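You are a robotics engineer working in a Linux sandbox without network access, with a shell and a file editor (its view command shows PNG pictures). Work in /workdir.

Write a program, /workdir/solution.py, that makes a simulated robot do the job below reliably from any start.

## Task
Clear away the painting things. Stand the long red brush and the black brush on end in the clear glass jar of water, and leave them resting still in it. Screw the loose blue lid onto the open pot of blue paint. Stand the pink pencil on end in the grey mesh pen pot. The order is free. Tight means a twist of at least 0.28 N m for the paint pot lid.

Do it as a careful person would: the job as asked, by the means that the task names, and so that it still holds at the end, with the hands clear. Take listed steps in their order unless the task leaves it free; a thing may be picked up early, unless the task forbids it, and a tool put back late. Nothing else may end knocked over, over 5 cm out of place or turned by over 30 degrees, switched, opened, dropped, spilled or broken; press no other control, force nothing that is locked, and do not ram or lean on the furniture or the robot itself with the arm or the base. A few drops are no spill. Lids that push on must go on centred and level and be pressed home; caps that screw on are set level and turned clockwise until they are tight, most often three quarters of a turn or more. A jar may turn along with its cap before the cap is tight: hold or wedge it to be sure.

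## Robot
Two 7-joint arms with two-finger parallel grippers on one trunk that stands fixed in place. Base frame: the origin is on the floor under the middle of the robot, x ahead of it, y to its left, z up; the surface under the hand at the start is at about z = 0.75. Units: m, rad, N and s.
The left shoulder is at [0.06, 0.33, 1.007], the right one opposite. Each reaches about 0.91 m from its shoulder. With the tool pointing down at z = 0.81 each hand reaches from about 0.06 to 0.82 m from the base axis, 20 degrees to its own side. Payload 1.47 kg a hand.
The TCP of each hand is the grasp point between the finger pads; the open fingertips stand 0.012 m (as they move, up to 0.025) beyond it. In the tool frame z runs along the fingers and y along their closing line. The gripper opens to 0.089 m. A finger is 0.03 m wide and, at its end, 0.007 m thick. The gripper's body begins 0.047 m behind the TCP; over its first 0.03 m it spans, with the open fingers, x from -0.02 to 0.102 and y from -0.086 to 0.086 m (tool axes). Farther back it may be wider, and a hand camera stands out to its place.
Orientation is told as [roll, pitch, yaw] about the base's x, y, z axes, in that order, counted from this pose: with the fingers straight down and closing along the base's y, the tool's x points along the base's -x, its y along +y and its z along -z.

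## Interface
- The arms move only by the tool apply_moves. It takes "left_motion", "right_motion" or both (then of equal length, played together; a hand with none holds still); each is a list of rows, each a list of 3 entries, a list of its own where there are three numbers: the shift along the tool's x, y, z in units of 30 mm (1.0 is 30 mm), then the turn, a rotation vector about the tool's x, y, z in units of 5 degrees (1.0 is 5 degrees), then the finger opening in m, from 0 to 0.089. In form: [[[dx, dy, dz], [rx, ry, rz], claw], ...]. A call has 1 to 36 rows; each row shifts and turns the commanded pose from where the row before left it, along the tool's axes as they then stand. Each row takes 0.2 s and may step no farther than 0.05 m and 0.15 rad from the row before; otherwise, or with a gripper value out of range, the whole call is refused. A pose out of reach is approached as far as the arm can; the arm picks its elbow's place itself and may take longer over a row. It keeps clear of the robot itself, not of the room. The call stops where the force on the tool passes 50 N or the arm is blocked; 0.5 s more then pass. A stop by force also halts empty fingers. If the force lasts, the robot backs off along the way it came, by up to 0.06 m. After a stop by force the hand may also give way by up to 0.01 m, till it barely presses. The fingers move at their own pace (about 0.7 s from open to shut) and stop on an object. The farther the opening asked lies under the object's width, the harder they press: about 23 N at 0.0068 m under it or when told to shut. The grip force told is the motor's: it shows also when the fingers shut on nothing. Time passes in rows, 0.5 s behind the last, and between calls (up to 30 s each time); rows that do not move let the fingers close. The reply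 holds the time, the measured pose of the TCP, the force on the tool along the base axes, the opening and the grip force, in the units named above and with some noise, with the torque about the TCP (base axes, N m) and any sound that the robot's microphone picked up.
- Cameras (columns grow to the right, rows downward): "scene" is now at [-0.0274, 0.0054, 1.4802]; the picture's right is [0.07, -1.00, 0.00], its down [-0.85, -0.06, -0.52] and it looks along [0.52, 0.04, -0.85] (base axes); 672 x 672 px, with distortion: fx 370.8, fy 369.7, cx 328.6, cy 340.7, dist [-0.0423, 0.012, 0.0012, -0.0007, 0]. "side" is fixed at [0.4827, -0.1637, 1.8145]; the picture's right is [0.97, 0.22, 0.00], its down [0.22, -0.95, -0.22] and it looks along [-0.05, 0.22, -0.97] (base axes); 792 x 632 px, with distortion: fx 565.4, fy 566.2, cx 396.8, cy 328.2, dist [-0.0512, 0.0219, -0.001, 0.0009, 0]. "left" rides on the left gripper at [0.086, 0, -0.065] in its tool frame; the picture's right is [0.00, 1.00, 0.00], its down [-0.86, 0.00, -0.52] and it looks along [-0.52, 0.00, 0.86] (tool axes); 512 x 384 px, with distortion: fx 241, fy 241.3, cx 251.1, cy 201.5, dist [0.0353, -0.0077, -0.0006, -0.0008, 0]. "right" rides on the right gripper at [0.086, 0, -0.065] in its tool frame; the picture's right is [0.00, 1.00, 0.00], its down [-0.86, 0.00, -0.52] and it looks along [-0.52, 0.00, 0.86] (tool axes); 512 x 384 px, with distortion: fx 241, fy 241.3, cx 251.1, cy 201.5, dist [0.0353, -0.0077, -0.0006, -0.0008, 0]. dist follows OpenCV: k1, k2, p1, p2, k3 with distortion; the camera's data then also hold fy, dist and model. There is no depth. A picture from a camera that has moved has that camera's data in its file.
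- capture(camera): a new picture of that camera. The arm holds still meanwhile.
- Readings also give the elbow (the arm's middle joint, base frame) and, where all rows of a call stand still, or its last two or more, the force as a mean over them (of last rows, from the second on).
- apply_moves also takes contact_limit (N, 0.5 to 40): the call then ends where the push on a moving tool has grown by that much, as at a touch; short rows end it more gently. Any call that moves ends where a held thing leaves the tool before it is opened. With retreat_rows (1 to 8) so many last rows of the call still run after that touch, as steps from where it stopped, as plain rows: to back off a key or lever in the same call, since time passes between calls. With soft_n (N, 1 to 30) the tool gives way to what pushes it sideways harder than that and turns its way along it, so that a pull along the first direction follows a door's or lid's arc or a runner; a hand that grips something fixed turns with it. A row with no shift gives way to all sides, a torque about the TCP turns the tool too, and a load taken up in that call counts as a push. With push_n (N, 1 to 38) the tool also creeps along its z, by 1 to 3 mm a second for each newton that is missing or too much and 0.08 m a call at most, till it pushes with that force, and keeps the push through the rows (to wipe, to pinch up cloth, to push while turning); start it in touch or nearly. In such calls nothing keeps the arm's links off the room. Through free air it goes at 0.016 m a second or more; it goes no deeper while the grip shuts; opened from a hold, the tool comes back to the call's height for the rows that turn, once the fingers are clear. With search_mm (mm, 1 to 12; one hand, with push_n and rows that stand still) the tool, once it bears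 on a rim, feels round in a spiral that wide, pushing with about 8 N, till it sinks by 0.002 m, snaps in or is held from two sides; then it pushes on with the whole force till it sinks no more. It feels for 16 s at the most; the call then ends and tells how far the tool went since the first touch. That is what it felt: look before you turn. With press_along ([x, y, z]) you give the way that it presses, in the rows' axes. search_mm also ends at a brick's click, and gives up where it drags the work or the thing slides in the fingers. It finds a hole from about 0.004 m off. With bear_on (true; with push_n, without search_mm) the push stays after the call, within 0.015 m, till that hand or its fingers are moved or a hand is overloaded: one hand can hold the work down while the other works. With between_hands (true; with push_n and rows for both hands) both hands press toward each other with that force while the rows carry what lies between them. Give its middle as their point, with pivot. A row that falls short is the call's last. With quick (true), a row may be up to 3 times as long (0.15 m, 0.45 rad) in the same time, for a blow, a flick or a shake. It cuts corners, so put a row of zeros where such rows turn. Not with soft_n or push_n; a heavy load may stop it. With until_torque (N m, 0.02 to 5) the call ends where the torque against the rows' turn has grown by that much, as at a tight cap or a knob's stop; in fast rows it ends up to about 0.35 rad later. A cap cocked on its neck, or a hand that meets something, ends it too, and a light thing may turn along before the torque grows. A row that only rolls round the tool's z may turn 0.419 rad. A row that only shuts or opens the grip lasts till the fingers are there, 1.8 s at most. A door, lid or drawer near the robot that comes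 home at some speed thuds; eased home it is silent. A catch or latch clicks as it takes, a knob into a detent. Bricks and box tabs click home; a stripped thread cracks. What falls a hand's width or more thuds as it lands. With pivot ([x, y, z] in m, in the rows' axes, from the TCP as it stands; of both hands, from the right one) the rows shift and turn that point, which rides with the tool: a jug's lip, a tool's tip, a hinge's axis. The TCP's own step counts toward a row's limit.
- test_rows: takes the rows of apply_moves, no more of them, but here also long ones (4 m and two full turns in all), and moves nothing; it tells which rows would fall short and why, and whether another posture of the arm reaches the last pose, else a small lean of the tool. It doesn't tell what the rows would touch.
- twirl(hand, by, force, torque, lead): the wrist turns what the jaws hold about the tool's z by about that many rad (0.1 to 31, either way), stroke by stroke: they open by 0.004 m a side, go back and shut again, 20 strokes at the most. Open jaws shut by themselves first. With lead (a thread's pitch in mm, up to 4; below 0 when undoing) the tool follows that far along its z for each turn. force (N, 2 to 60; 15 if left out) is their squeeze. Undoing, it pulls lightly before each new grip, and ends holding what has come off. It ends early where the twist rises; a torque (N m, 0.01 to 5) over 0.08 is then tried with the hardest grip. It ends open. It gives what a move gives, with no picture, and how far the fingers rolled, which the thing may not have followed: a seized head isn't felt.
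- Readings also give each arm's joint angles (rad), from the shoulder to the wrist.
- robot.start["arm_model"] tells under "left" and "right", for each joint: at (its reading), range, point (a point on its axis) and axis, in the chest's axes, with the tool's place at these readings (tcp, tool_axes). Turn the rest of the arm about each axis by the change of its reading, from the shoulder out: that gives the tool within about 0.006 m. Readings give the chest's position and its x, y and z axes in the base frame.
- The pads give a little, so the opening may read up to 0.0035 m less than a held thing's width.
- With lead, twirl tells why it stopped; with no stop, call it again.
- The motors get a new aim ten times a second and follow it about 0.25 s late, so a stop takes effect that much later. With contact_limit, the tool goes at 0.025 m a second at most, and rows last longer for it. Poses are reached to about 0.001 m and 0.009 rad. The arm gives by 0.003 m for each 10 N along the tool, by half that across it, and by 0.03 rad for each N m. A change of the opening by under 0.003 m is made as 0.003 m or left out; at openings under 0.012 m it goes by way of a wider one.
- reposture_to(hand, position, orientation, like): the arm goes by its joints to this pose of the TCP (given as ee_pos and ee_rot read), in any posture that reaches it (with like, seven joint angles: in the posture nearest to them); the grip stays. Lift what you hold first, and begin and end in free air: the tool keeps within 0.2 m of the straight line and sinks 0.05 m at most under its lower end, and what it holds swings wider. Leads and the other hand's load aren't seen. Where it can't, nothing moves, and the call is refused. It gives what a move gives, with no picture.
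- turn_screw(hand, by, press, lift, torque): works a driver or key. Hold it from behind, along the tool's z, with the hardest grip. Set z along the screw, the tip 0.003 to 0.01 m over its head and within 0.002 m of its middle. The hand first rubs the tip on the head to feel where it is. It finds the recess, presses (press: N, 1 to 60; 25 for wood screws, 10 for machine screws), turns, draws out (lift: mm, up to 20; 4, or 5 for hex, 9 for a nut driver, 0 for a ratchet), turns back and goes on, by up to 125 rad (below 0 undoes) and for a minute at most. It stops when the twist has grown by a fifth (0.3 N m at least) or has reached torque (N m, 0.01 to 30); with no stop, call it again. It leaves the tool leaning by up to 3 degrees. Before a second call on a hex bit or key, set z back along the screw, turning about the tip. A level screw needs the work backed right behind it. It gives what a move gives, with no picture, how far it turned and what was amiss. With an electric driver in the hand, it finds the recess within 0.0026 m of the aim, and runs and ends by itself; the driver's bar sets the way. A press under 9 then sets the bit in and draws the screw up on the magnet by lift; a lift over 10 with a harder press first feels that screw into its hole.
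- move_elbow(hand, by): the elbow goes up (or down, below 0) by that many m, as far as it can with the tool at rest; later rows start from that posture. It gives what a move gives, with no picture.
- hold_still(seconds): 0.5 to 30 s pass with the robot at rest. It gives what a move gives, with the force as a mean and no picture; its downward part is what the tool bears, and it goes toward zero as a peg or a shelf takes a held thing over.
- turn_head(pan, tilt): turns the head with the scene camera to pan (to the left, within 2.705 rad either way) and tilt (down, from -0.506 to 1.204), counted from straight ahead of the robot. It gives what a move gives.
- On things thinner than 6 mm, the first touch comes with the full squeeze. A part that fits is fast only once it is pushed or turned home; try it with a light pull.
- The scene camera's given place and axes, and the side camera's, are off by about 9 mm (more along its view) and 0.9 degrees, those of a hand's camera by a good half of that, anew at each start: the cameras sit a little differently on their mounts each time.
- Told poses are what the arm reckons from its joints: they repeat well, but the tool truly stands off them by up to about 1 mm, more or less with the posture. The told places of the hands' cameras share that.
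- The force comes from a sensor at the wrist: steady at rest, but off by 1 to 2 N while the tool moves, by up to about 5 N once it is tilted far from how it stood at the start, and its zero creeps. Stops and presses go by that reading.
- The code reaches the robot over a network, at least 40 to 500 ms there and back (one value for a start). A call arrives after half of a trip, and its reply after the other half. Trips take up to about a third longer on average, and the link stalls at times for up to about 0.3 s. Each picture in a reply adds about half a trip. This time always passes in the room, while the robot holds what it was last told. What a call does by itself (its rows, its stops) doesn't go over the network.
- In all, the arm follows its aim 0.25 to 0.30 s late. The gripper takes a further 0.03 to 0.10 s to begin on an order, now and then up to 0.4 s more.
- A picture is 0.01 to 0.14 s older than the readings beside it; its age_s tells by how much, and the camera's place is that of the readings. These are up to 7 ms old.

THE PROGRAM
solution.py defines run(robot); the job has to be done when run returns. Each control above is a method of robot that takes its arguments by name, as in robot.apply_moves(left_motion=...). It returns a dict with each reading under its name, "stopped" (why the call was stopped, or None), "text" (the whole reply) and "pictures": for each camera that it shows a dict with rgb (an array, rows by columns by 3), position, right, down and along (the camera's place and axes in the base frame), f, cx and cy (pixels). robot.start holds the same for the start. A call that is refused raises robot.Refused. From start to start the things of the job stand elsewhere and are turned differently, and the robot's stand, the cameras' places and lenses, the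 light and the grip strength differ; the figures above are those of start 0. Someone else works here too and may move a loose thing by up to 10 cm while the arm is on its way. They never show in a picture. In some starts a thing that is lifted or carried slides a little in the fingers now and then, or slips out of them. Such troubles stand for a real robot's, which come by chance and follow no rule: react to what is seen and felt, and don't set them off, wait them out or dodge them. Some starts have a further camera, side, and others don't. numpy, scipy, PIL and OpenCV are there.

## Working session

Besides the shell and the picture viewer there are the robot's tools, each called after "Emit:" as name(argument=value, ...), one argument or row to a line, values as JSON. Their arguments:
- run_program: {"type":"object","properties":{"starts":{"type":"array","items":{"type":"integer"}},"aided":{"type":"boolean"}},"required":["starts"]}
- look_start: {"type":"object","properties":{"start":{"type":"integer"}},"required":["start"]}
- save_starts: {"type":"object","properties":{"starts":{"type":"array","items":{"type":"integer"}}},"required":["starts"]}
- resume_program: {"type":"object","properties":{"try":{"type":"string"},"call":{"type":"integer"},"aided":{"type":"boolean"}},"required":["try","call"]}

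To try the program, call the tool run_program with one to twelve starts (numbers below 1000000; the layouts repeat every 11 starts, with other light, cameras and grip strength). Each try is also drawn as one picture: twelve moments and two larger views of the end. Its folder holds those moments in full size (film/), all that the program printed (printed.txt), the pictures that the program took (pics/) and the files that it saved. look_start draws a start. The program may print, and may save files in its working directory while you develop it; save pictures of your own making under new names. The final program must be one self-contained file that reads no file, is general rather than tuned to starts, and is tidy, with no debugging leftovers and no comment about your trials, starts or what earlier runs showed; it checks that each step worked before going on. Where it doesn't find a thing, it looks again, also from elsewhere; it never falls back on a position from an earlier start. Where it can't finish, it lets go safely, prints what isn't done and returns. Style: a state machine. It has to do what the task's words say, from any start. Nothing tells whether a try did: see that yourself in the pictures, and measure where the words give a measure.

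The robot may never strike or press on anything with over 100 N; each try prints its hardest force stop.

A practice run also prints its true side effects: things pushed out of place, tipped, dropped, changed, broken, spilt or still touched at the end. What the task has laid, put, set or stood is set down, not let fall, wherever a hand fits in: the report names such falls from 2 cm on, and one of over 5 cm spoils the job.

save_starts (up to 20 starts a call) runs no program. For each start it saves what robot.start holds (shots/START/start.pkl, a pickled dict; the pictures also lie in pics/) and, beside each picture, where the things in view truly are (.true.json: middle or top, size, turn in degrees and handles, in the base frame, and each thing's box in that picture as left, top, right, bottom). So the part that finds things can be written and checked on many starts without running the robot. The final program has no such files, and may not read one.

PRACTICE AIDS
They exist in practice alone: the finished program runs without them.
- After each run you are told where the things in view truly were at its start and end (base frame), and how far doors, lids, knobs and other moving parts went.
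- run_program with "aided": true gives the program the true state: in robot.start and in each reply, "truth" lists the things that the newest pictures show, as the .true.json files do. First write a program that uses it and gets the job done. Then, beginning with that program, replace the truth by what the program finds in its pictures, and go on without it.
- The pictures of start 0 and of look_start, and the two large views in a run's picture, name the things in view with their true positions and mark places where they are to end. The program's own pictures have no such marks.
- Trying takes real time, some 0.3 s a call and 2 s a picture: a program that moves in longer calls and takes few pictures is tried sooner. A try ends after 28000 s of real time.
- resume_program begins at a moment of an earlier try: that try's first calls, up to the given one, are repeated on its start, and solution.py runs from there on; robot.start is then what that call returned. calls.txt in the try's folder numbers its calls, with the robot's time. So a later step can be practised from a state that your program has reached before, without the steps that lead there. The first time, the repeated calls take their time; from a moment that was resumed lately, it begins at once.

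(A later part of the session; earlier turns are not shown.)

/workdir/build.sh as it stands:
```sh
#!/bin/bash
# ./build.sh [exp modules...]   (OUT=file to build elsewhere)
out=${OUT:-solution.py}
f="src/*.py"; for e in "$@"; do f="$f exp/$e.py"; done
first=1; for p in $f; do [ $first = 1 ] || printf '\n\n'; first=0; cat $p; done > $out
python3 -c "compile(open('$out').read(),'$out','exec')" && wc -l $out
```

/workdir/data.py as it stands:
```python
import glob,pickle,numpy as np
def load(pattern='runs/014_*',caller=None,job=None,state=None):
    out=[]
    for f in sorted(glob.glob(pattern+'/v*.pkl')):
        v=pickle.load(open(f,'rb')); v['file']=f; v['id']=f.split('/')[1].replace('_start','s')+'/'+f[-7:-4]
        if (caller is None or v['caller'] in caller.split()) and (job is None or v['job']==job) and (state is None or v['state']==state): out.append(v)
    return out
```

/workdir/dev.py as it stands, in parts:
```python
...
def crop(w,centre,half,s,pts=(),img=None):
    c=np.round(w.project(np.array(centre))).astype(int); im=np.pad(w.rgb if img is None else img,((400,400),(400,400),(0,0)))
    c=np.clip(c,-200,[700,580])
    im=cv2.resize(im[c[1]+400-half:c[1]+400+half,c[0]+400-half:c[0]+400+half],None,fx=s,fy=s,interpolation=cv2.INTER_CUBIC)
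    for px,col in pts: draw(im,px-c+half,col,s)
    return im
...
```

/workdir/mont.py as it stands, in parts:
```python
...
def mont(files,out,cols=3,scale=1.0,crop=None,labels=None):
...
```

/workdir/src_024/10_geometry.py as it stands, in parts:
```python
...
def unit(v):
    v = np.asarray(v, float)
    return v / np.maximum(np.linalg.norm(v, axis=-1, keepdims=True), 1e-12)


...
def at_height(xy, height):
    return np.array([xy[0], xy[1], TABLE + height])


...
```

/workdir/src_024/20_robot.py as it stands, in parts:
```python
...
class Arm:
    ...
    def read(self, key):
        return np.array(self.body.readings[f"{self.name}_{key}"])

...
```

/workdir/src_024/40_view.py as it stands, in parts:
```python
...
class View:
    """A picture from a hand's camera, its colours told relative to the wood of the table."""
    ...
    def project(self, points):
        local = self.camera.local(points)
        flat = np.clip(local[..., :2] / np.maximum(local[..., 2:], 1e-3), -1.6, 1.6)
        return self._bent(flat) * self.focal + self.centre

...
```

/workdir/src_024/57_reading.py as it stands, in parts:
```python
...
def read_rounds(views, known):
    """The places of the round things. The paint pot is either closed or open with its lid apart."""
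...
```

```bash
cd /workdir && cat src/50_finding.py src/57_reading.py
```

```text
# ---------------------------------------------------------------------------- searching

FARTHEST_MOVE = 0.13


def best(sightings):
    return max(filter(None, sightings), key=lambda seen: seen.score, default=None)


def climb(score, starts, steps, rounds):
    """Pattern search from each start (a row of numbers), in shrinking steps. Returns the scores and the rows."""
    moves = np.array(list(itertools.product(*[(0, -step, step) if step else (0,) for step in steps])))
    for k in range(rounds):
        trials = starts[:, None] + moves * 0.7 ** k
        scores = score(trials.reshape(-1, len(steps))).reshape(len(starts), -1)
        starts = trials[np.arange(len(starts)), scores.argmax(axis=1)]
    return scores.max(axis=1), starts


def best_few(scores, rows, apart, count):
    """The rows with the best scores that lie apart from each other."""
    chosen = []
    while len(chosen) < count and len(rows):
        chosen.append(rows[scores.argmax()])
        others = np.any(np.abs(rows - chosen[-1]) > apart, axis=1)
        scores, rows = scores[others], rows[others]
    return np.array(chosen)


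# ------------------------------------------------------------------ finding round things

# A face is a level disc at a height. Its near edge shows a skirt lower, and is not always a sharp one.
Face = namedtuple("Face", "colour radius height skirt sharp_all_round")
FACES = {
    "jar": Face("water", 0.0300, 0.045, 0.002, True),
    "pen pot": Face("grey", 0.0412, 0.010, 0.006, True),
    "open pot": Face("paint", 0.0239, 0.039, 0.006, False),
    "closed pot": Face("paint", 0.0238, 0.0533, 0.020, False),
    "lid": Face("paint", 0.0238, 0.0113, 0.0094, True),
}
LID_IN_FINGERS = FACES["lid"]._replace(radius=0.0236, skirt=0.011)
LID_IN_FINGERS_ON_POT = FACES["closed pot"]._replace(radius=0.0232)
SPOKES = ring(np.zeros(3), 1.0, 48)
MOUNT_SPREAD = np.array([0.002] * 3 + [0.003] * 3)
Rim = namedtuple("Rim", "offsets edges normals")
Fit = namedtuple("Fit", "score place rim")
Disc = namedtuple("Disc", "centre tilt")


def outline(view, face, centres, spokes):
    """The outline of a face round the middles of its top, and which of its points are on the near side."""
    points = centres[..., None, :] + face.radius * spokes
    near = np.sum(spokes * (view.camera.p - points), axis=-1) > 0
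    return points - near[..., None] * face.skirt * UP, near


def face_contrast(view, face, centres, gap):
    """How well the face stands out at each of the centres, measured a gap inside and outside of its outline."""
    points, _ = outline(view, face, centres, SPOKES[::2])
    pixels = view.project(points)
    step = gap / face.radius * (pixels - pixels.mean(axis=-2, keepdims=True))
    coloured, image = view.tints[face.colour]
    falls = np.tanh(sample(image, pixels - step) - sample(image, pixels + step))
    return np.mean(view.shows(points, pixels) * sample(coloured, pixels - step) * falls, axis=-1)


def find_edges(image, pixels, normals, reach):
    """The outermost steep fall of the image along each normal: where it is and how deep."""
    steps = np.arange(-reach - 2.5, reach + 2.6, 0.5)
    profile = sample(image, pixels[:, None] + steps[:, None] * normals[:, None])
    falls, steps = profile[:, :-2] - profile[:, 2:], steps[1:-1]
    inner = falls[:, 4:-4]
    steep = (inner >= 0.5 * inner.max(axis=1, keepdims=True)) & (inner >= falls[:, 3:-5])
    peaks = len(steps) - 5 - steep[:, ::-1].argmax(axis=1)
    window = np.abs(np.arange(len(steps)) - peaks[:, None]) <= 4
    weights = np.maximum(falls - 0.3 * falls[np.arange(len(falls)), peaks][:, None], 1e-9) * window
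    return pixels + normals * (weights @ steps / weights.sum(axis=1))[:, None], np.sum(falls * window, axis=1) / 2


def rim_misses(view, rim, centre):
    return np.sum((view.project(centre + rim.offsets) - rim.edges) * rim.normals, axis=1)


def fit_face(view, face, centre, free=np.eye(3)[:2], in_hand=False):
    """Fits the face's outline to the picture's edges by moving it in the free directions.

    Returns the share of the outline that fits, the middle of the face's top and the edges found."""
    coloured, image = view.tints[face.colour]
    for reach in (5, 3, 2):
        points, near = outline(view, face, centre, SPOKES)
        pixels = view.project(points)
        normals = unit(view.project(points + 0.001 * np.cross(UP, SPOKES)) - pixels)[:, ::-1] * (-1, 1)
        edges, falls = find_edges(image, pixels, normals, reach)
        if face.colour == "paint":
            edges[near], falls[near] = find_edges(view.shaded_paint, pixels[near], normals[near], reach)
        wanted = ~near | face.sharp_all_round
        shown = wanted & (view.shows(points, pixels) | in_hand)
        good = shown & (falls > (0.2 if in_hand else 0.4)) & (sample(coloured, edges - 2.5 * normals) > 0.3)
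        rim = Rim((points - centre)[good], edges[good], normals[good])
        if good.sum() < 10:
            return Fit(0.0, centre, rim)
        fit = least_squares(lambda by: rim_misses(view, rim, centre + by @ free), np.zeros(len(free)),
                            x_scale=0.001, loss="cauchy", f_scale=0.5)
        centre = centre + fit.x @ free
    fitting = np.abs(fit.fun) < (0.8 if face.colour == "paint" else 1.2)
    return Fit(fitting.sum() / max(shown.sum(), 0.85 * wanted.sum()), centre, rim)


def evenness(view, centre):
    """About 1 on the lid, either side up, and much less on the open pot, whose clear neck breaks the blue."""
    blue = sample(view.saturation, view.project(centre + np.linspace(0.013, 0.0205, 8)[:, None, None] * SPOKES))
    return np.percentile(blue.min(axis=0) / np.maximum(blue.max(axis=0), 0.05), 40)


def is_hollow(view, centre):
    """Whether the lid lies open side up: then its rim is lighter than the wall inside, most of the way round."""
    rings = view.project(centre + np.linspace(0.0225, 0.016, 10)[:, None, None] * SPOKES)
    light = sample(view.shades[..., 0], rings) * SHADE_SPREAD[0]
    return np.median(light[:2].mean(axis=0) - light[3:].min(axis=0)) > 0.25


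def is_right_blue(view, name, centre):
    """Tells the lid, the open pot and the closed pot apart, by their heights and their tops."""
    height = fit_face(view, FACES[name], centre, np.eye(3)).place[2]
    if abs(height - centre[2]) > 0.003 + 0.03 * np.linalg.norm(view.camera.p - centre):
        return False
    return evenness(view, centre) < 0.8 if name == "open pot" else evenness(view, centre) > 0.64


def find_round(view, name, near=None, least=0.55):
    """The best sighting of the round thing, if need be not far from where it was, or None."""
    face = FACES[name]
    spots = view.spots(cv2.blur(view.tints[face.colour].mask.astype(np.float32), (15, 15)) > 0.2, face.height)
    if near is not None:
        spots = spots[np.linalg.norm(spots[:, :2] - near, axis=1) < FARTHEST_MOVE]
    if not len(spots):
        return None
    spots = best_few(face_contrast(view, face, spots, 0.006), spots, 0.02, 5)
    if near is not None:
        spots = np.vstack([spots, at_height(near, face.height)])
    contrasts, spots = climb(lambda trials: face_contrast(view, face, trials, 0.003), spots, (0.003, 0.003, 0), 5)
    fits = [fit_face(view, face, spot) for spot in spots[contrasts > 0.15]]
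    return best(Sighting(fit.score, fit.place[:2]) for fit in fits
                if fit.score > least and (face.colour != "paint" or is_right_blue(view, name, fit.place)))


def fit_lid(view, guess, face):
    """The middle of the lid's top and the lid's tilt, seen from close by. None if it is not near the guess."""
    starts = guess + np.array(list(itertools.product((-0.008, 0.0, 0.008), repeat=3)))
    _, starts = climb(lambda trials: face_contrast(view, face, trials, 0.003), starts, (0.002,) * 3, 4)
    starts = np.vstack([guess, best_few(face_contrast(view, face, starts, 0.0015), starts, 0.003, 3)])
    fit = best(fit_face(view, face, start, np.eye(3), in_hand=True) for start in starts)
    if fit.score < 0.55 or np.linalg.norm(fit.place - guess) > 0.02:
        return None

    def misses(trial):
        tilted = fit.rim._replace(offsets=fit.rim.offsets @ rotation([*trial[3:], 0]).T)
        return np.append(rim_misses(view, tilted, trial[:3]), trial[3:] / rad(3))

    tilted = least_squares(misses, [*fit.place, 0, 0], x_scale=[0.001] * 3 + [0.02] * 2, loss="cauchy", f_scale=0.5).x
    return Disc(fit.place + (ROUNDS["lid"].height - FACES["lid"].height) * UP, np.linalg.norm(tilted[3:]))


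def fit_mount(views, lid):
    """How the camera sits off its told place, from views of the lid. None if they do not agree."""
    face, rims = FACES["lid"], []
    for view in views:
        spots = view.spots(view.tints["paint"].mask, face.height)
        spots = spots[np.linalg.norm(spots[:, :2] - lid, axis=1) < 0.04]
        if not len(spots):
            return None
        fit = fit_face(view, face, spots[face_contrast(view, face, spots, 0.004).argmax()], np.eye(3))
        if fit.score < 0.7:
            return None
        rims.append(fit.rim)

    def misses(trial):
        for view in views:
            view.camera = corrected(view.told, trial[:6])
        top = at_height(trial[6:], face.height)
        return np.concatenate([*(rim_misses(view, rim, top) for view, rim in zip(views, rims)),
                               trial[:6] / MOUNT_SPREAD])

    fit = least_squares(misses, [0] * 6 + [*lid], x_scale=[*MOUNT_SPREAD, 0.004, 0.004], loss="soft_l1")
    return fit.x[:6] if np.std(fit.fun) < 1.0 else None
# --------------------------------------------------------------------- reading the table


def agreed(sightings):
    """The best of the sightings of a round thing that most views agree with."""
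    sightings = list(filter(None, sightings))
    return best(Sighting(seen.score + sum(other.score for other in sightings
                                          if np.linalg.norm(other.place - seen.place) < 0.02), seen.place)
                for seen in sightings)


def still_there(view, name, xy):
    """A sighting, however faint, of the round thing at the very place where it was, or None."""
    seen = None if xy is None else find_round(view, name, xy, 0.35)
    return seen if seen and np.linalg.norm(seen.place - xy) < 0.008 else None


def read_rounds(views, known):
    """The places of the round things. The paint pot is either closed or open with its lid apart."""
    found = {name: seen for name in ROUNDS
             if (seen := agreed(find_round(view, name) or still_there(view, name, known.get(name)) for view in views))}
    scores = Counter({name: seen.score for name, seen in found.items()})
    ruled_out = ("lid", "open pot") if scores["closed pot"] > scores["lid"] + scores["open pot"] else ("closed pot",)
    return {name: seen.place for name, seen in found.items() if name not in ruled_out}


def lies_free(stick, rounds):
    """What seems to lie through a vessel is a standing stick, seen from above."""
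    return all(segment_distance(at_height(xy, 0.0), *stick) > ROUNDS[name].radius - 0.004
               for name, xy in rounds.items())


def read_stick(views, name, rounds):
    """The stick, lying or standing in its vessel, whichever fits all the views better. None if neither fits."""
    sightings = filter(None, (find_lying(view, name) for view in views))
    seen = best(seen for seen in sightings if lies_free(seen.place, rounds))
    if seen:
        total = sum(stick_match(view, name, seen.place.foot[None], seen.place.direction[None])[0] for view in views)
        seen = Sighting(max(seen.score, total), seen.place)
    if STICKS[name].vessel in rounds:
        seen = best([seen, find_standing(views, name, rounds[STICKS[name].vessel])])
    return seen


class Clutter:
    """A map of whatever is on the table and is neither wood nor a thing of the job."""
    CELL = 0.005
    CORNER = np.array([NEAR_EDGE, -0.7])

    def __init__(self, views, scene):
        cells = np.moveaxis(np.mgrid[:280, :100][::-1], 0, -1) * self.CELL + self.CORNER
        points = np.dstack([cells, np.full(cells.shape[:2], TABLE)])
        seen = np.zeros(cells.shape[:2], bool)
        bare = scene.clearance(np.pad(points, ((0, 0), (0, 0), (0, 1)))[..., None, :], ("table",)) < 0.008
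        for view in views:
            pixels = view.project(points)
            shades = sample(cv2.GaussianBlur(view.shades, (0, 0), 1.0), pixels)
            behind = np.isfinite(ball_depth(view.camera.p, unit(points - view.camera.p), scene.balls()))
            shown = view.shows(points, pixels) & ~behind
            seen |= shown
            for light in (SHADOW, 0.5 * GLARE):
                bare |= shown & (segment_distance(shades, 0.0, light) < 0.9)
        odd = cv2.morphologyEx((seen & ~bare).astype(np.uint8), cv2.MORPH_OPEN, np.ones((2, 2)))
        self.distances = self.CELL * np.minimum(cv2.distanceTransform(1 - odd, cv2.DIST_L2, 3), 100)

    def distance(self, points):
        outside = np.maximum(NEAR_EDGE - points[..., 0], 0.0)
        return sample(self.distances, (points[..., :2] - self.CORNER) / self.CELL) + outside
```

```bash
cd /workdir && ./build.sh && awk 'length>120' solution.py; grep -nE "open\(|pickle|truth|DEV|import os|import sys" solution.py; cp solution.py final_a.py; md5sum solution.py
```

```text
2136 solution.py
9c014799e161143a3462042ff37d7307  solution.py
```

Emit:
run_program(
  starts=[67,68,69,70,71,72,73,74,75,76,77],
)

```text
start 67: the program ran to its end; ended at 373 s after 226 calls; force stops 0; side effects: none; picture: runs/026_start67/film.png
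truly, at the start (base frame, m): art brush middle [0.589, 0.292, 0.755], turned -98.0 degrees; rinsing jar middle [0.496, -0.029, 0.794], turned -99.0 degrees; paste brush middle [0.503, -0.431, 0.754], turned -5.0 degrees; paint pot middle [0.642, 0.085, 0.775], turned 151.0 degrees; coloured pencil middle [0.697, -0.035, 0.753], turned -33.0 degrees; pen pot middle [0.566, -0.221, 0.799], turned -149.0 degrees; paint pot lid middle [0.5, 0.15, 0.756], turned -90.0 degrees
truly, at the end (base frame, m): art brush middle [0.521, -0.044, 0.851], turned 141.0 degrees; rinsing jar middle [0.496, -0.029, 0.794], turned -99.0 degrees; paste brush middle [0.507, -0.044, 0.831], turned 136.0 degrees; paint pot middle [0.644, 0.082, 0.775], turned 142.0 degrees; coloured pencil middle [0.566, -0.212, 0.815], turned -98.0 degrees; pen pot middle [0.566, -0.221, 0.799], turned -149.0 degrees
truly, parts that move: black binder clip upper wire turns from 0 (shut) to 160 (open) degrees: -0 at the start, -0 to -0 on the way, -0 at the end; black binder clip jaw turns from 0 (shut) to 38 (open) degrees: -0 at the start, -0 to -0 on the way, -0 at the end; black binder clip lower wire turns from 0 (shut) to 160 (open) degrees: -0 at the start, -0 to -0 on the way, -0 at the end; hot glue rod slides from 0 (shut) to 45 (open) mm: 0 at the start, 0 to 0 on the way, 0 at the end
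the lid is tight at a twist of 0.46 N m
done: screw the lid tight onto the paint pot
done: stand the pencil in the pen pot
done: stand the black brush in the jar
done: stand the red brush in the jar

start 68: the program ran to its end; ended at 377 s after 233 calls; force stops 0; side effects: none; picture: runs/026_start68/film.png
truly, at the start (base frame, m): art brush middle [0.624, 0.241, 0.755], turned 137.0 degrees; rinsing jar middle [0.669, -0.089, 0.794], turned 104.0 degrees; paste brush middle [0.63, -0.512, 0.754], turned -43.0 degrees; paint pot middle [0.555, -0.061, 0.775], turned 73.0 degrees; coloured pencil middle [0.746, -0.196, 0.753], turned -27.0 degrees; pen pot middle [0.604, -0.33, 0.799], turned -2.0 degrees; paint pot lid middle [0.55, 0.1, 0.756], turned -90.0 degrees
truly, at the end (base frame, m): art brush middle [0.668, -0.06, 0.852], turned -99.0 degrees; rinsing jar middle [0.669, -0.089, 0.794], turned 104.0 degrees; paste brush middle [0.682, -0.075, 0.831], turned -112.0 degrees; paint pot middle [0.556, -0.064, 0.775], turned 60.0 degrees; coloured pencil middle [0.61, -0.324, 0.815], turned -119.0 degrees; pen pot middle [0.604, -0.33, 0.799], turned -2.0 degrees
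truly, parts that move: black binder clip jaw turns from 0 (shut) to 38 (open) degrees: -0 at the start, -0 to -0 on the way, -0 at the end; black binder clip upper wire turns from 0 (shut) to 160 (open) degrees: -0 at the start, -0 to -0 on the way, -0 at the end; black binder clip lower wire turns from 0 (shut) to 160 (open) degrees: -0 at the start, -0 to -0 on the way, -0 at the end; hot glue rod slides from 0 (shut) to 45 (open) mm: 0 at the start, 0 to 0 on the way, 0 at the end; glue gun switch slides from 0 (shut) to 8 (open) mm: 0 at the start, 0 to 0 on the way, 0 at the end; glue gun trigger slides from 0 (shut) to 10 (open) mm: -0 at the start, -0 to -0 on the way, -0 at the end
the lid is tight at a twist of 0.49 N m
done: screw the lid tight onto the paint pot
done: stand the pencil in the pen pot
done: stand the black brush in the jar
done: stand the red brush in the jar

start 69: the program ran to its end; ended at 399 s after 252 calls; force stops 0; side effects: none; picture: runs/026_start69/film.png
truly, at the start (base frame, m): art brush middle [0.564, 0.3, 0.755], turned 51.0 degrees; rinsing jar middle [0.695, -0.025, 0.794], turned -170.0 degrees; paste brush middle [0.542, -0.378, 0.754], turned 133.0 degrees; paint pot middle [0.435, -0.009, 0.775], turned 68.0 degrees; coloured pencil middle [0.688, -0.178, 0.753], turned -143.0 degrees; pen pot middle [0.417, -0.242, 0.799], turned 93.0 degrees; paint pot lid middle [0.5, 0.15, 0.756], turned -90.0 degrees
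truly, at the end (base frame, m): art brush middle [0.712, -0.049, 0.851], turned 118.0 degrees; rinsing jar middle [0.695, -0.025, 0.794], turned -170.0 degrees; paste brush middle [0.685, -0.009, 0.831], turned -66.0 degrees; paint pot middle [0.435, -0.011, 0.775], turned 59.0 degrees; coloured pencil middle [0.418, -0.252, 0.817], turned -82.0 degrees; pen pot middle [0.417, -0.242, 0.799], turned 93.0 degrees
truly, parts that move: black binder clip upper wire turns from 0 (shut) to 160 (open) degrees: -0 at the start, -0 to -0 on the way, -0 at the end; black binder clip jaw turns from 0 (shut) to 38 (open) degrees: -0 at the start, -0 to -0 on the way, -0 at the end; black binder clip lower wire turns from 0 (shut) to 160 (open) degrees: -0 at the start, -0 to -0 on the way, -0 at the end; glue gun trigger slides from 0 (shut) to 10 (open) mm: -0 at the start, -0 to -0 on the way, -0 at the end
the lid is tight at a twist of 0.47 N m
TAKE_STICK: the fingers did not close on the black brush where they should
done: screw the lid tight onto the paint pot
done: stand the pencil in the pen pot
done: stand the black brush in the jar
done: stand the red brush in the jar

start 70: the program ran to its end; ended at 416 s after 229 calls; force stops 0; side effects: none; picture: runs/026_start70/film.png
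truly, at the start (base frame, m): art brush middle [0.595, 0.184, 0.755], turned -14.0 degrees; rinsing jar middle [0.506, -0.05, 0.794], turned -168.0 degrees; paste brush middle [0.641, -0.309, 0.754], turned 35.0 degrees; paint pot middle [0.68, 0.031, 0.775], turned 68.0 degrees; coloured pencil middle [0.724, -0.159, 0.753], turned 3.0 degrees; pen pot middle [0.499, -0.211, 0.799], turned -76.0 degrees; paint pot lid middle [0.55, 0.1, 0.756], turned -90.0 degrees
truly, at the end (base frame, m): art brush middle [0.53, -0.065, 0.852], turned 135.0 degrees; rinsing jar middle [0.506, -0.05, 0.794], turned -168.0 degrees; paste brush middle [0.514, -0.067, 0.831], turned 132.0 degrees; paint pot middle [0.682, 0.031, 0.775], turned 57.0 degrees; coloured pencil middle [0.495, -0.204, 0.815], turned -76.0 degrees; pen pot middle [0.499, -0.211, 0.799], turned -76.0 degrees
truly, parts that move: black binder clip jaw turns from 0 (shut) to 38 (open) degrees: -0 at the start, -0 to -0 on the way, -0 at the end; black binder clip upper wire turns from 0 (shut) to 160 (open) degrees: -0 at the start, -0 to -0 on the way, -0 at the end; black binder clip lower wire turns from 0 (shut) to 160 (open) degrees: -0 at the start, -0 to -0 on the way, -0 at the end
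the lid is tight at a twist of 0.49 N m
done: screw the lid tight onto the paint pot
done: stand the pencil in the pen pot
done: stand the black brush in the jar
done: stand the red brush in the jar

start 71: the program ran to its end; ended at 465 s after 273 calls; force stops 0; side effects: none; picture: runs/026_start71/film.png
truly, at the start (base frame, m): art brush middle [0.538, 0.423, 0.755], turned 93.0 degrees; rinsing jar middle [0.601, 0.029, 0.794], turned 52.0 degrees; paste brush middle [0.446, -0.266, 0.754], turned -133.0 degrees; paint pot middle [0.462, 0.041, 0.775], turned 93.0 degrees; coloured pencil middle [0.693, -0.139, 0.753], turned 5.0 degrees; pen pot middle [0.441, -0.092, 0.799], turned -64.0 degrees; paint pot lid middle [0.5, 0.2, 0.756], turned -90.0 degrees
truly, at the end (base frame, m): art brush middle [0.612, 0.002, 0.851], turned 121.0 degrees; rinsing jar middle [0.601, 0.029, 0.794], turned 52.0 degrees; paste brush middle [0.612, 0.044, 0.832], turned -103.0 degrees; paint pot middle [0.464, 0.038, 0.775], turned 70.0 degrees; coloured pencil middle [0.442, -0.084, 0.815], turned -79.0 degrees; pen pot middle [0.441, -0.092, 0.799], turned -64.0 degrees
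truly, parts that move: black binder clip jaw turns from 0 (shut) to 38 (open) degrees: -0 at the start, -0 to -0 on the way, -0 at the end; black binder clip upper wire turns from 0 (shut) to 160 (open) degrees: -0 at the start, -0 to -0 on the way, -0 at the end; black binder clip lower wire turns from 0 (shut) to 160 (open) degrees: -0 at the start, -0 to -0 on the way, -0 at the end
the lid is tight at a twist of 0.45 N m
TAKE_STICK: the left arm was stopped: stopped in row 4 (left hand): the held thing left the tool; the commanded pose is now the measured one
done: screw the lid tight onto the paint pot
done: stand the pencil in the pen pot
done: stand the black brush in the jar
done: stand the red brush in the jar

start 72: the program ran to its end; ended at 391 s after 254 calls; force stops 0; side effects: none; picture: runs/026_start72/film.png
truly, at the start (base frame, m): art brush middle [0.656, 0.194, 0.755], turned -4.0 degrees; rinsing jar middle [0.533, -0.192, 0.794], turned 69.0 degrees; paste brush middle [0.517, -0.507, 0.754], turned -15.0 degrees; paint pot middle [0.529, -0.029, 0.775], turned 31.0 degrees; coloured pencil middle [0.752, -0.223, 0.753], turned 66.0 degrees; pen pot middle [0.607, -0.412, 0.799], turned 81.0 degrees
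truly, at the end (base frame, m): art brush middle [0.555, -0.211, 0.852], turned 121.0 degrees; rinsing jar middle [0.533, -0.192, 0.794], turned 69.0 degrees; paste brush middle [0.53, -0.174, 0.831], turned -85.0 degrees; paint pot middle [0.532, -0.031, 0.775], turned 10.0 degrees; coloured pencil middle [0.61, -0.402, 0.815], turned -148.0 degrees; pen pot middle [0.607, -0.412, 0.799], turned 81.0 degrees
truly, parts that move: black binder clip jaw turns from 0 (shut) to 38 (open) degrees: -0 at the start, -0 to -0 on the way, -0 at the end; black binder clip upper wire turns from 0 (shut) to 160 (open) degrees: -0 at the start, -0 to -0 on the way, -0 at the end; hot glue rod slides from 0 (shut) to 45 (open) mm: 0 at the start, 0 to 0 on the way, 0 at the end; glue gun switch slides from 0 (shut) to 8 (open) mm: 0 at the start, 0 to 0 on the way, 0 at the end; black binder clip lower wire turns from 0 (shut) to 160 (open) degrees: -0 at the start, -0 to -0 on the way, -0 at the end; glue gun trigger slides from 0 (shut) to 10 (open) mm: -0 at the start, -0 to -0 on the way, -0 at the end
the lid is tight at a twist of 0.46 N m
done: screw the lid tight onto the paint pot
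done: stand the pencil in the pen pot
done: stand the black brush in the jar
done: stand the red brush in the jar

start 73: the program ran to its end; ended at 452 s after 300 calls; force stops 0; side effects: none; picture: runs/026_start73/film.png
truly, at the start (base frame, m): art brush middle [0.589, 0.325, 0.755], turned 140.0 degrees; rinsing jar middle [0.541, 0.112, 0.794], turned -32.0 degrees; paste brush middle [0.349, -0.348, 0.754], turned 99.0 degrees; paint pot middle [0.375, 0.041, 0.775], turned -140.0 degrees; coloured pencil middle [0.6, -0.134, 0.753], turned -138.0 degrees; pen pot middle [0.421, -0.175, 0.799], turned 29.0 degrees; paint pot lid middle [0.45, 0.15, 0.756], turned -90.0 degrees; paper slide middle [0.706, 0.113, 0.761], its own corners [[0.65, 0.158, 0.758], [0.635, 0.123, 0.758], [0.744, 0.082, 0.75], [0.755, 0.107, 0.75]], 75% lying open
truly, at the end (base frame, m): art brush middle [0.547, 0.14, 0.851], turned -101.0 degrees; rinsing jar middle [0.541, 0.112, 0.794], turned -32.0 degrees; paste brush middle [0.537, 0.131, 0.832], turned -99.0 degrees; paint pot middle [0.382, 0.043, 0.775], turned -154.0 degrees; coloured pencil middle [0.426, -0.183, 0.817], turned -57.0 degrees; pen pot middle [0.421, -0.175, 0.799], turned 29.0 degrees
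truly, parts that move: black binder clip upper wire turns from 0 (shut) to 160 (open) degrees: -0 at the start, -0 to -0 on the way, -0 at the end; black binder clip jaw turns from 0 (shut) to 38 (open) degrees: -0 at the start, -0 to -0 on the way, -0 at the end; black binder clip lower wire turns from 0 (shut) to 160 (open) degrees: -0 at the start, -0 to -0 on the way, -0 at the end; hot glue rod slides from 0 (shut) to 45 (open) mm: 0 at the start, 0 to 0 on the way, 0 at the end
the lid is tight at a twist of 0.47 N m
STAND_STICK: the right arm was stopped: stopped (right hand): the held thing left the tool; the commanded pose is now the measured one
done: screw the lid tight onto the paint pot
done: stand the pencil in the pen pot
done: stand the black brush in the jar
done: stand the red brush in the jar

start 74: the program ran to its end; ended at 336 s after 226 calls; force stops 0; side effects: none; picture: runs/026_start74/film.png
truly, at the start (base frame, m): art brush middle [0.516, 0.374, 0.755], turned -162.0 degrees; rinsing jar middle [0.548, 0.021, 0.794], turned -39.0 degrees; paste brush middle [0.371, -0.052, 0.754], turned 53.0 degrees; paint pot middle [0.392, 0.093, 0.775], turned 125.0 degrees; coloured pencil middle [0.605, -0.087, 0.753], turned 2.0 degrees; pen pot middle [0.457, -0.271, 0.799], turned 2.0 degrees; paint pot lid middle [0.45, 0.2, 0.756], turned -90.0 degrees; paper swim ring middle [0.635, -0.215, 0.75], its own corners [[0.624, -0.204, 0.75], [0.624, -0.226, 0.75], [0.646, -0.226, 0.75], [0.646, -0.204, 0.75]], 100% lying open; paper swim ring middle [0.63, -0.285, 0.75], its own corners [[0.619, -0.274, 0.75], [0.619, -0.296, 0.75], [0.641, -0.296, 0.75], [0.641, -0.275, 0.75]], 100% lying open
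truly, at the end (base frame, m): art brush middle [0.542, -0.007, 0.851], turned 83.0 degrees; rinsing jar middle [0.548, 0.021, 0.794], turned -39.0 degrees; paste brush middle [0.551, 0.002, 0.831], turned 84.0 degrees; paint pot middle [0.394, 0.091, 0.775], turned 117.0 degrees; coloured pencil middle [0.459, -0.263, 0.815], turned -99.0 degrees; pen pot middle [0.457, -0.271, 0.799], turned 2.0 degrees
truly, parts that move: black binder clip upper wire turns from 0 (shut) to 160 (open) degrees: -0 at the start, -0 to -0 on the way, -0 at the end; black binder clip jaw turns from 0 (shut) to 38 (open) degrees: -0 at the start, -0 to -0 on the way, -0 at the end; black binder clip lower wire turns from 0 (shut) to 160 (open) degrees: -0 at the start, -0 to -0 on the way, -0 at the end; hot glue rod slides from 0 (shut) to 45 (open) mm: 0 at the start, 0 to 0 on the way, 0 at the end
the lid is tight at a twist of 0.40 N m
done: screw the lid tight onto the paint pot
done: stand the pencil in the pen pot
done: stand the black brush in the jar
done: stand the red brush in the jar

start 75: the program ran to its end; ended at 351 s after 230 calls; force stops 0; side effects: none; picture: runs/026_start75/film.png
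truly, at the start (base frame, m): art brush middle [0.544, 0.334, 0.755], turned 170.0 degrees; rinsing jar middle [0.631, 0.051, 0.794], turned 173.0 degrees; paste brush middle [0.531, -0.249, 0.754], turned 71.0 degrees; paint pot middle [0.483, 0.069, 0.775], turned 36.0 degrees; coloured pencil middle [0.673, -0.076, 0.753], turned 60.0 degrees; pen pot middle [0.376, -0.125, 0.799], turned 66.0 degrees; paint pot lid middle [0.45, 0.2, 0.756], turned -90.0 degrees; paper swim ring middle [0.635, -0.215, 0.75], its own corners [[0.624, -0.204, 0.75], [0.624, -0.226, 0.75], [0.646, -0.226, 0.75], [0.646, -0.204, 0.75]], 100% lying open; paper slide middle [0.706, 0.163, 0.761], its own corners [[0.65, 0.208, 0.758], [0.635, 0.173, 0.758], [0.744, 0.132, 0.75], [0.755, 0.157, 0.75]], 75% lying open
truly, at the end (base frame, m): art brush middle [0.659, 0.044, 0.851], turned 158.0 degrees; rinsing jar middle [0.631, 0.051, 0.794], turned 173.0 degrees; paste brush middle [0.646, 0.04, 0.831], turned 153.0 degrees; paint pot middle [0.484, 0.06, 0.775], turned 8.0 degrees; coloured pencil middle [0.382, -0.131, 0.815], turned 121.0 degrees; pen pot middle [0.376, -0.125, 0.799], turned 66.0 degrees
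truly, parts that move: black binder clip upper wire turns from 0 (shut) to 160 (open) degrees: -0 at the start, -0 to -0 on the way, -0 at the end; black binder clip jaw turns from 0 (shut) to 38 (open) degrees: -0 at the start, -0 to -0 on the way, -0 at the end; black binder clip lower wire turns from 0 (shut) to 160 (open) degrees: -0 at the start, -0 to -0 on the way, -0 at the end; hot glue rod slides from 0 (shut) to 45 (open) mm: 0 at the start, 0 to 0 on the way, 0 at the end; glue gun switch slides from 0 (shut) to 8 (open) mm: 0 at the start, 0 to 0 on the way, 0 at the end; glue gun trigger slides from 0 (shut) to 10 (open) mm: -0 at the start, -0 to -0 on the way, -0 at the end
the lid is tight at a twist of 0.46 N m
done: screw the lid tight onto the paint pot
done: stand the pencil in the pen pot
done: stand the black brush in the jar
done: stand the red brush in the jar

start 76: the program ran to its end; ended at 413 s after 229 calls; force stops 0; side effects: none; picture: runs/026_start76/film.png
truly, at the start (base frame, m): art brush middle [0.444, 0.431, 0.755], turned -44.0 degrees; rinsing jar middle [0.501, 0.025, 0.794], turned 127.0 degrees; paste brush middle [0.644, -0.319, 0.754], turned -178.0 degrees; paint pot middle [0.639, 0.13, 0.775], turned 135.0 degrees; coloured pencil middle [0.656, -0.124, 0.753], turned 136.0 degrees; pen pot middle [0.486, -0.323, 0.799], turned -103.0 degrees; paint pot lid middle [0.5, 0.2, 0.756], turned -90.0 degrees
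truly, at the end (base frame, m): art brush middle [0.529, 0.018, 0.851], turned 160.0 degrees; rinsing jar middle [0.501, 0.025, 0.794], turned 127.0 degrees; paste brush middle [0.516, 0.014, 0.831], turned 157.0 degrees; paint pot middle [0.639, 0.127, 0.775], turned 121.0 degrees; coloured pencil middle [0.491, -0.302, 0.823], turned 80.0 degrees; pen pot middle [0.486, -0.323, 0.799], turned -103.0 degrees
truly, parts that move: black binder clip upper wire turns from 0 (shut) to 160 (open) degrees: -0 at the start, -0 to -0 on the way, -0 at the end; black binder clip jaw turns from 0 (shut) to 38 (open) degrees: -0 at the start, -0 to -0 on the way, -0 at the end; black binder clip lower wire turns from 0 (shut) to 160 (open) degrees: -0 at the start, -0 to -0 on the way, -0 at the end; hot glue rod slides from 0 (shut) to 45 (open) mm: 0 at the start, 0 to 0 on the way, 0 at the end; glue gun trigger slides from 0 (shut) to 10 (open) mm: -0 at the start, -0 to -0 on the way, -0 at the end
the lid is tight at a twist of 0.48 N m
done: screw the lid tight onto the paint pot
done: stand the pencil in the pen pot
done: stand the black brush in the jar
done: stand the red brush in the jar

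start 77: the program ran to its end; ended at 515 s after 307 calls; force stops 0; side effects: none; picture: runs/026_start77/film.png
truly, at the start (base frame, m): art brush middle [0.508, 0.383, 0.755], turned 42.0 degrees; rinsing jar middle [0.44, 0.105, 0.794], turned 127.0 degrees; paste brush middle [0.569, -0.177, 0.754], turned 178.0 degrees; paint pot middle [0.689, 0.089, 0.775], turned 27.0 degrees; coloured pencil middle [0.718, -0.114, 0.753], turned -123.0 degrees; pen pot middle [0.574, -0.26, 0.799], turned -142.0 degrees; paint pot lid middle [0.5, 0.2, 0.756], turned -90.0 degrees
truly, at the end (base frame, m): art brush middle [0.439, 0.076, 0.851], turned 83.0 degrees; rinsing jar middle [0.44, 0.105, 0.794], turned 127.0 degrees; paste brush middle [0.431, 0.121, 0.831], turned -74.0 degrees; paint pot middle [0.695, 0.086, 0.775], turned 6.0 degrees; coloured pencil middle [0.578, -0.25, 0.817], turned 81.0 degrees; pen pot middle [0.574, -0.26, 0.799], turned -142.0 degrees
truly, parts that move: black binder clip upper wire turns from 0 (shut) to 160 (open) degrees: -0 at the start, -0 to -0 on the way, -0 at the end; black binder clip jaw turns from 0 (shut) to 38 (open) degrees: -0 at the start, -0 to -0 on the way, -0 at the end; black binder clip lower wire turns from 0 (shut) to 160 (open) degrees: -0 at the start, -0 to -0 on the way, -0 at the end; hot glue rod slides from 0 (shut) to 45 (open) mm: 0 at the start, 0 to 0 on the way, 0 at the end; glue gun switch slides from 0 (shut) to 8 (open) mm: 0 at the start, 0 to 0 on the way, 0 at the end; glue gun trigger slides from 0 (shut) to 10 (open) mm: -0 at the start, -0 to -0 on the way, -0 at the end
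the lid is tight at a twist of 0.46 N m
done: screw the lid tight onto the paint pot
done: stand the pencil in the pen pot
done: stand the black brush in the jar
done: stand the red brush in the jar
```

```bash
cd /workdir; ls runs/026_start76 runs/026_start76/film; ls runs/026_start76/pics | tail -12; python3 -c "
from PIL import Image; print(Image.open('runs/026_start76/film.png').size)"; cat mont.py
```

```text
runs/026_start76:
calls.txt
film
film.png
pics
printed.txt
solution.py

runs/026_start76/film:
00_0s.png
01_23s.png
02_40s.png
03_65s.png
04_95s.png
05_124s.png
06_147s.png
07_182s.png
08_229s.png
09_289s.png
10_342s.png
11_413s.png
250_left.json
250_left.png
251_right.json
251_right.png
255_left.json
255_left.png
257_left.json
257_left.png
260_right.json
260_right.png
262_right.json
262_right.png
(1280, 1000)
import sys
from PIL import Image, ImageDraw
def mont(files,out,cols=3,scale=1.0,crop=None,labels=None):
    ims=[]
    for f in files:
        im=Image.open(f).convert('RGB') if isinstance(f,str) else Image.fromarray(f)
        if crop: im=im.crop(crop)
        if scale!=1: im=im.resize((int(im.width*scale),int(im.height*scale)),Image.LANCZOS)
        ims.append(im)
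    w=max(i.width for i in ims);h=max(i.height for i in ims)
    rows=(len(ims)+cols-1)//cols
    M=Image.new('RGB',(w*cols,h*rows))
    for k,i in enumerate(ims):
        M.paste(i,((k%cols)*w,(k//cols)*h))
        t=labels[k] if labels else (files[k][-40:] if isinstance(files[k],str) else str(k))
        ImageDraw.Draw(M).text(((k%cols)*w+3,(k//cols)*h+3),t,fill=(255,255,0))
    M.save(out)
if __name__=='__main__':
    mont(sys.argv[4:],sys.argv[1],int(sys.argv[2]),float(sys.argv[3]))
```

View /workdir/runs/026_start76/film.png

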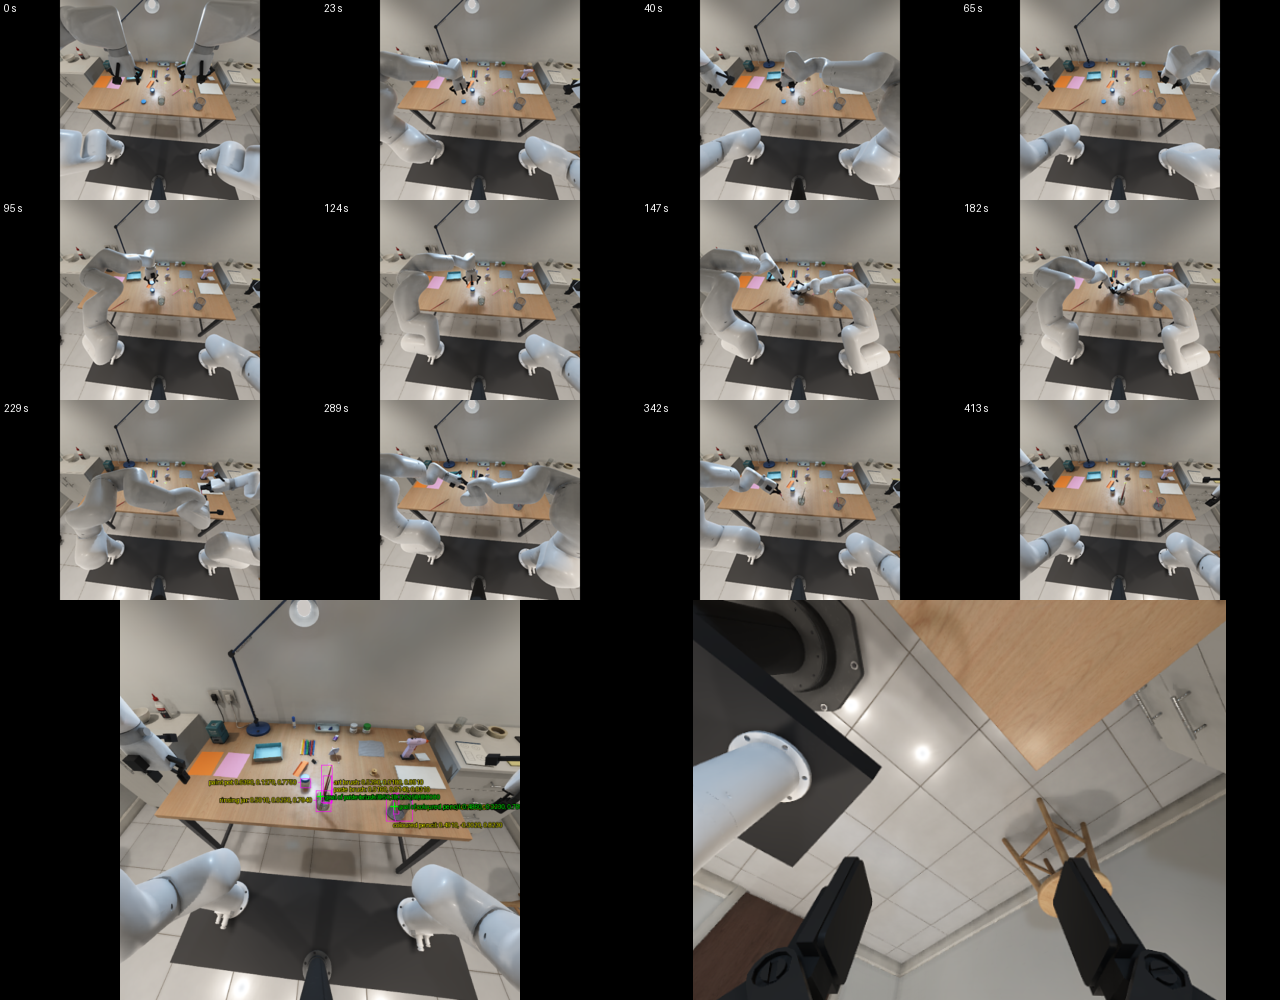

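```bash
cd /workdir && cat runs/026_start76/pics/262_right.json | head -c 700; echo; cat > v/ends.py <<'E'
import sys; sys.path.insert(0,'/workdir')
from dev import *
import json
from PIL import Image
TRY=sys.argv[1]
ims=[];lab=[]
for d in sorted(glob.glob('runs/%s_*'%TRY),key=lambda d:int(d.split('start')[1])):
    files=sorted(glob.glob(d+'/pics/*.png'),key=lambda f:int(os.path.basename(f).split('_')[0]))[-4:]
    views=[]
    for f in files:
        j=json.load(open(f[:-4]+'.json')); j['rgb']=np.array(Image.open(f).convert('RGB'))
        w=View(j,np.zeros(6),np.zeros((0,4))); w.rgb=j['rgb']; views.append(w)
    rounds=read_rounds(views,{})
    for name,z,half in (('jar',0.09,75),('closed pot',0.03,38),('pen pot',0.07,75)):
        c=at_height(rounds[name],z)
        def worth(w):
            px=w.project(c); r=unit(c-w.camera.p)
            return min(0,min(px[0]-half,512-half-px[0],px[1]-half,290-half-px[1]))/40+r[2]
        w=max(views,key=worth)
        ims.append(crop(w,c,half,1)); ims[-1]=cv2.resize(ims[-1],(240,240),interpolation=cv2.INTER_CUBIC); lab.append(d.split('start')[1]+' '+name)
mont(ims,'v/a.png',6,1.0,labels=lab)
E
python3 v/ends.py 026
```

```text
{"position": [0.5302, -0.3296, 1.14], "right": [0.7062, -0.708, 0.0025], "down": [-0.7028, -0.7005, 0.1238], "along": [-0.0859, -0.0893, -0.9923], "f": 241.0, "cx": 251.1, "cy": 201.5, "fy": 241.3, "dist": [0.0353, -0.0077, -0.0006, -0.0008, 0], "model": "radial", "age_s": 0.078}Traceback (most recent call last):
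  File "/workdir/v/ends.py", line 15, in <module>
    c=at_height(rounds[name],z)
                ~~~~~~^^^^^^
KeyError: 'jar'
```

View /workdir/v/a.png

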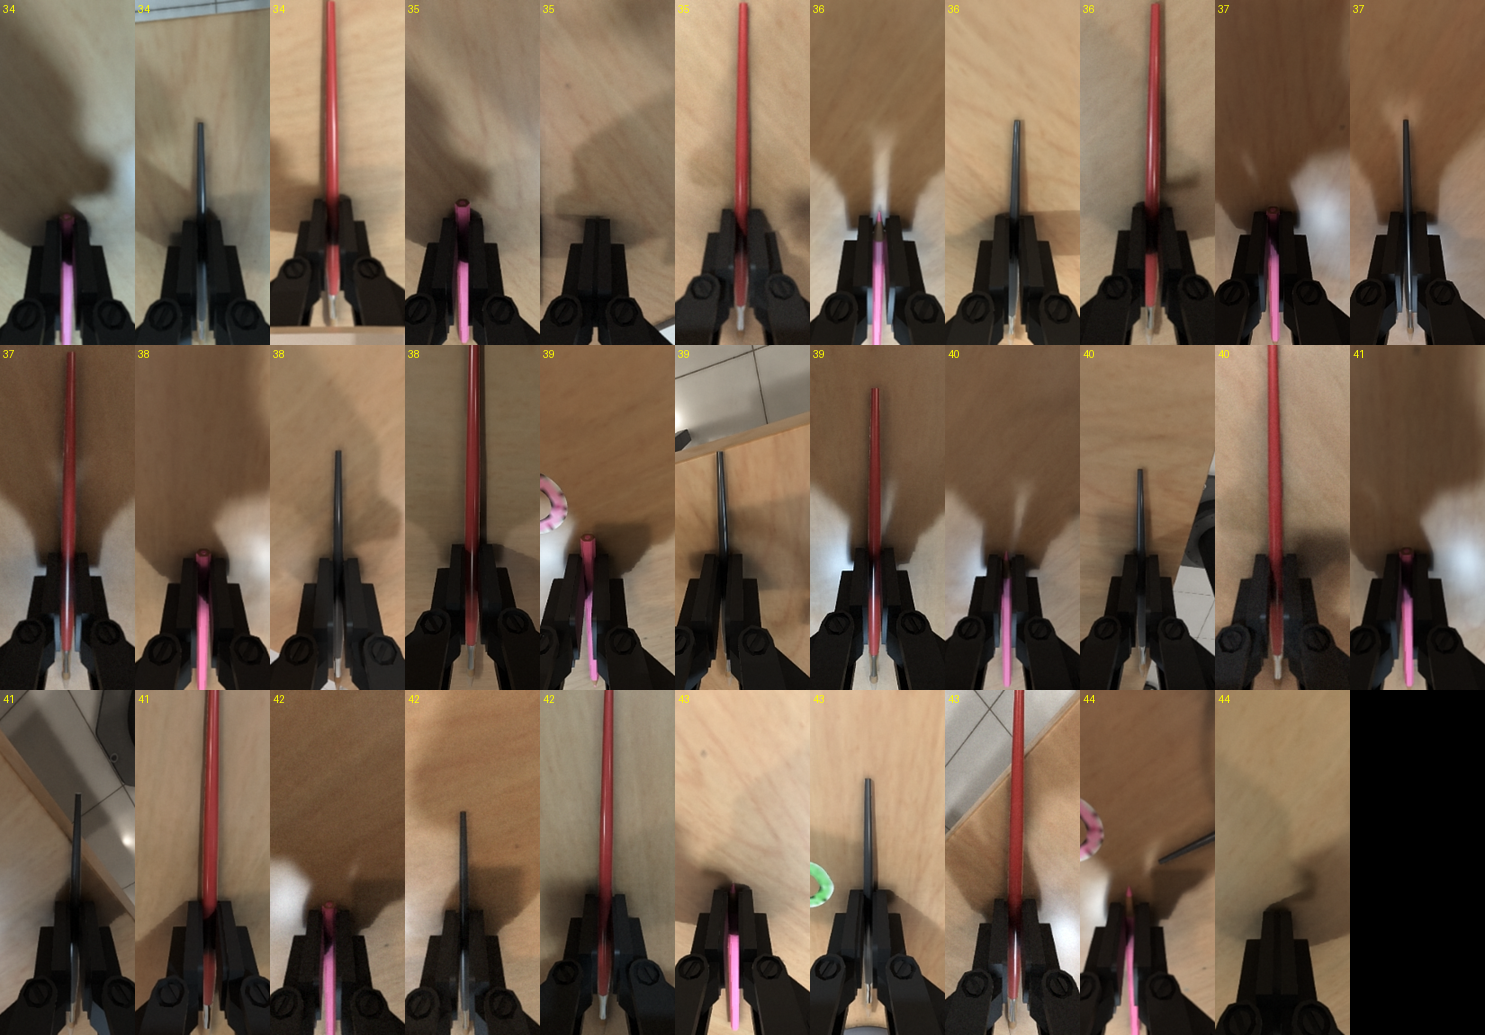

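```bash
cd /workdir && for d in runs/026_*; do echo $d $(ls $d/pics/*.png | wc -l) $(grep -c capture $d/calls.txt); done; awk '{printf "%s:%s ", $2, substr($4,1,4)}' runs/026_start77/calls.txt | tail -c 1500; python3 - <<'E'
s=open('/workdir/v/ends.py').read()
s=s.replace("    rounds=read_rounds(views,{})\n","""    k=(int(d.split('start')[1])-34)%11
    rounds={'jar':JAR[k],'closed pot':POT[k],'pen pot':PEN[k]}
""").replace("ims=[];lab=[]\n","""ims=[];lab=[]
POT=[(.642,.085),(.555,-.061),(.435,-.009),(.68,.031),(.462,.041),(.529,-.029),(.375,.041),(.392,.093),(.483,.069),(.639,.13),(.689,.089)]
JAR=[(.496,-.029),(.669,-.089),(.695,-.025),(.506,-.05),(.601,.029),(.533,-.192),(.541,.112),(.548,.021),(.631,.051),(.501,.025),(.44,.105)]
PEN=[(.566,-.221),(.604,-.33),(.417,-.242),(.499,-.211),(.441,-.092),(.607,-.412),(.421,-.175),(.457,-.271),(.376,-.125),(.486,-.323),(.574,-.26)]
""",1).replace("[-4:]","[-6:]")
open('/workdir/v/ends.py','w').write(s)
E
rm v/a.png; python3 v/ends.py 026
```

```text
runs/026_start67 56 52
runs/026_start68 56 52
runs/026_start69 61 57
runs/026_start70 56 52
runs/026_start71 62 58
runs/026_start72 58 54
runs/026_start73 69 65
runs/026_start74 56 52
runs/026_start75 56 52
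runs/026_start76 56 52
runs/026_start77 78 74
apt 279.5:hold 279.5:capt 279.7:capt 283.4:repo 284.4:repo 288.0:repo 288.1:test 288.2:capt 290.4:appl 292.0:appl 293.3:appl 296.5:appl 297.7:appl 299.0:appl 299.0:capt 300.6:appl 301.8:repo 301.9:test 302.0:capt 308.4:appl 309.6:appl 311.0:appl 312.7:appl 315.4:repo 316.9:repo 317.0:capt 318.9:repo 319.0:capt 321.3:repo 324.2:repo 324.2:capt 325.9:repo 326.0:capt 335.4:repo 338.3:repo 338.4:capt 348.9:repo 349.0:capt 351.3:repo 351.4:capt 353.8:repo 353.9:capt 356.1:repo 359.2:repo 359.2:capt 362.5:repo 362.6:capt 365.1:repo 365.2:capt 385.3:repo 385.4:test 385.5:capt 387.6:appl 389.2:appl 390.4:appl 393.7:appl 394.9:appl 396.4:appl 396.4:capt 397.9:appl 403.4:repo 404.4:repo 404.4:test 408.1:repo 408.1:capt 410.5:repo 412.4:repo 413.7:repo 413.7:test 418.4:repo 419.3:repo 419.4:capt 419.9:test 420.7:appl 425.6:appl 427.2:appl 427.3:capt 428.6:appl 430.1:appl 431.3:appl 432.7:appl 434.8:hold 434.9:capt 435.0:capt 437.4:hold 437.5:capt 437.6:capt 440.9:repo 443.9:repo 444.0:test 444.1:capt 446.1:appl 447.7:appl 449.0:appl 452.1:appl 453.4:appl 454.8:appl 454.9:capt 456.4:appl 457.9:repo 460.0:repo 461.1:repo 461.1:test 464.3:repo 464.4:capt 464.6:test 465.5:appl 470.3:appl 472.7:appl 472.8:capt 474.1:appl 475.6:appl 476.8:appl 478.2:appl 480.3:hold 480.4:capt 480.6:capt 482.9:hold 483.0:capt 483.1:capt 486.3:repo 488.8:repo 488.8:capt 490.3:repo 490.4:capt 492.3:repo 495.0:repo 495.1:capt 497.5:repo 497.6:capt 505.8:appl 506.9:appl 508.7:appl 509.8:appl 511.9:repo 514.5:hold 
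```

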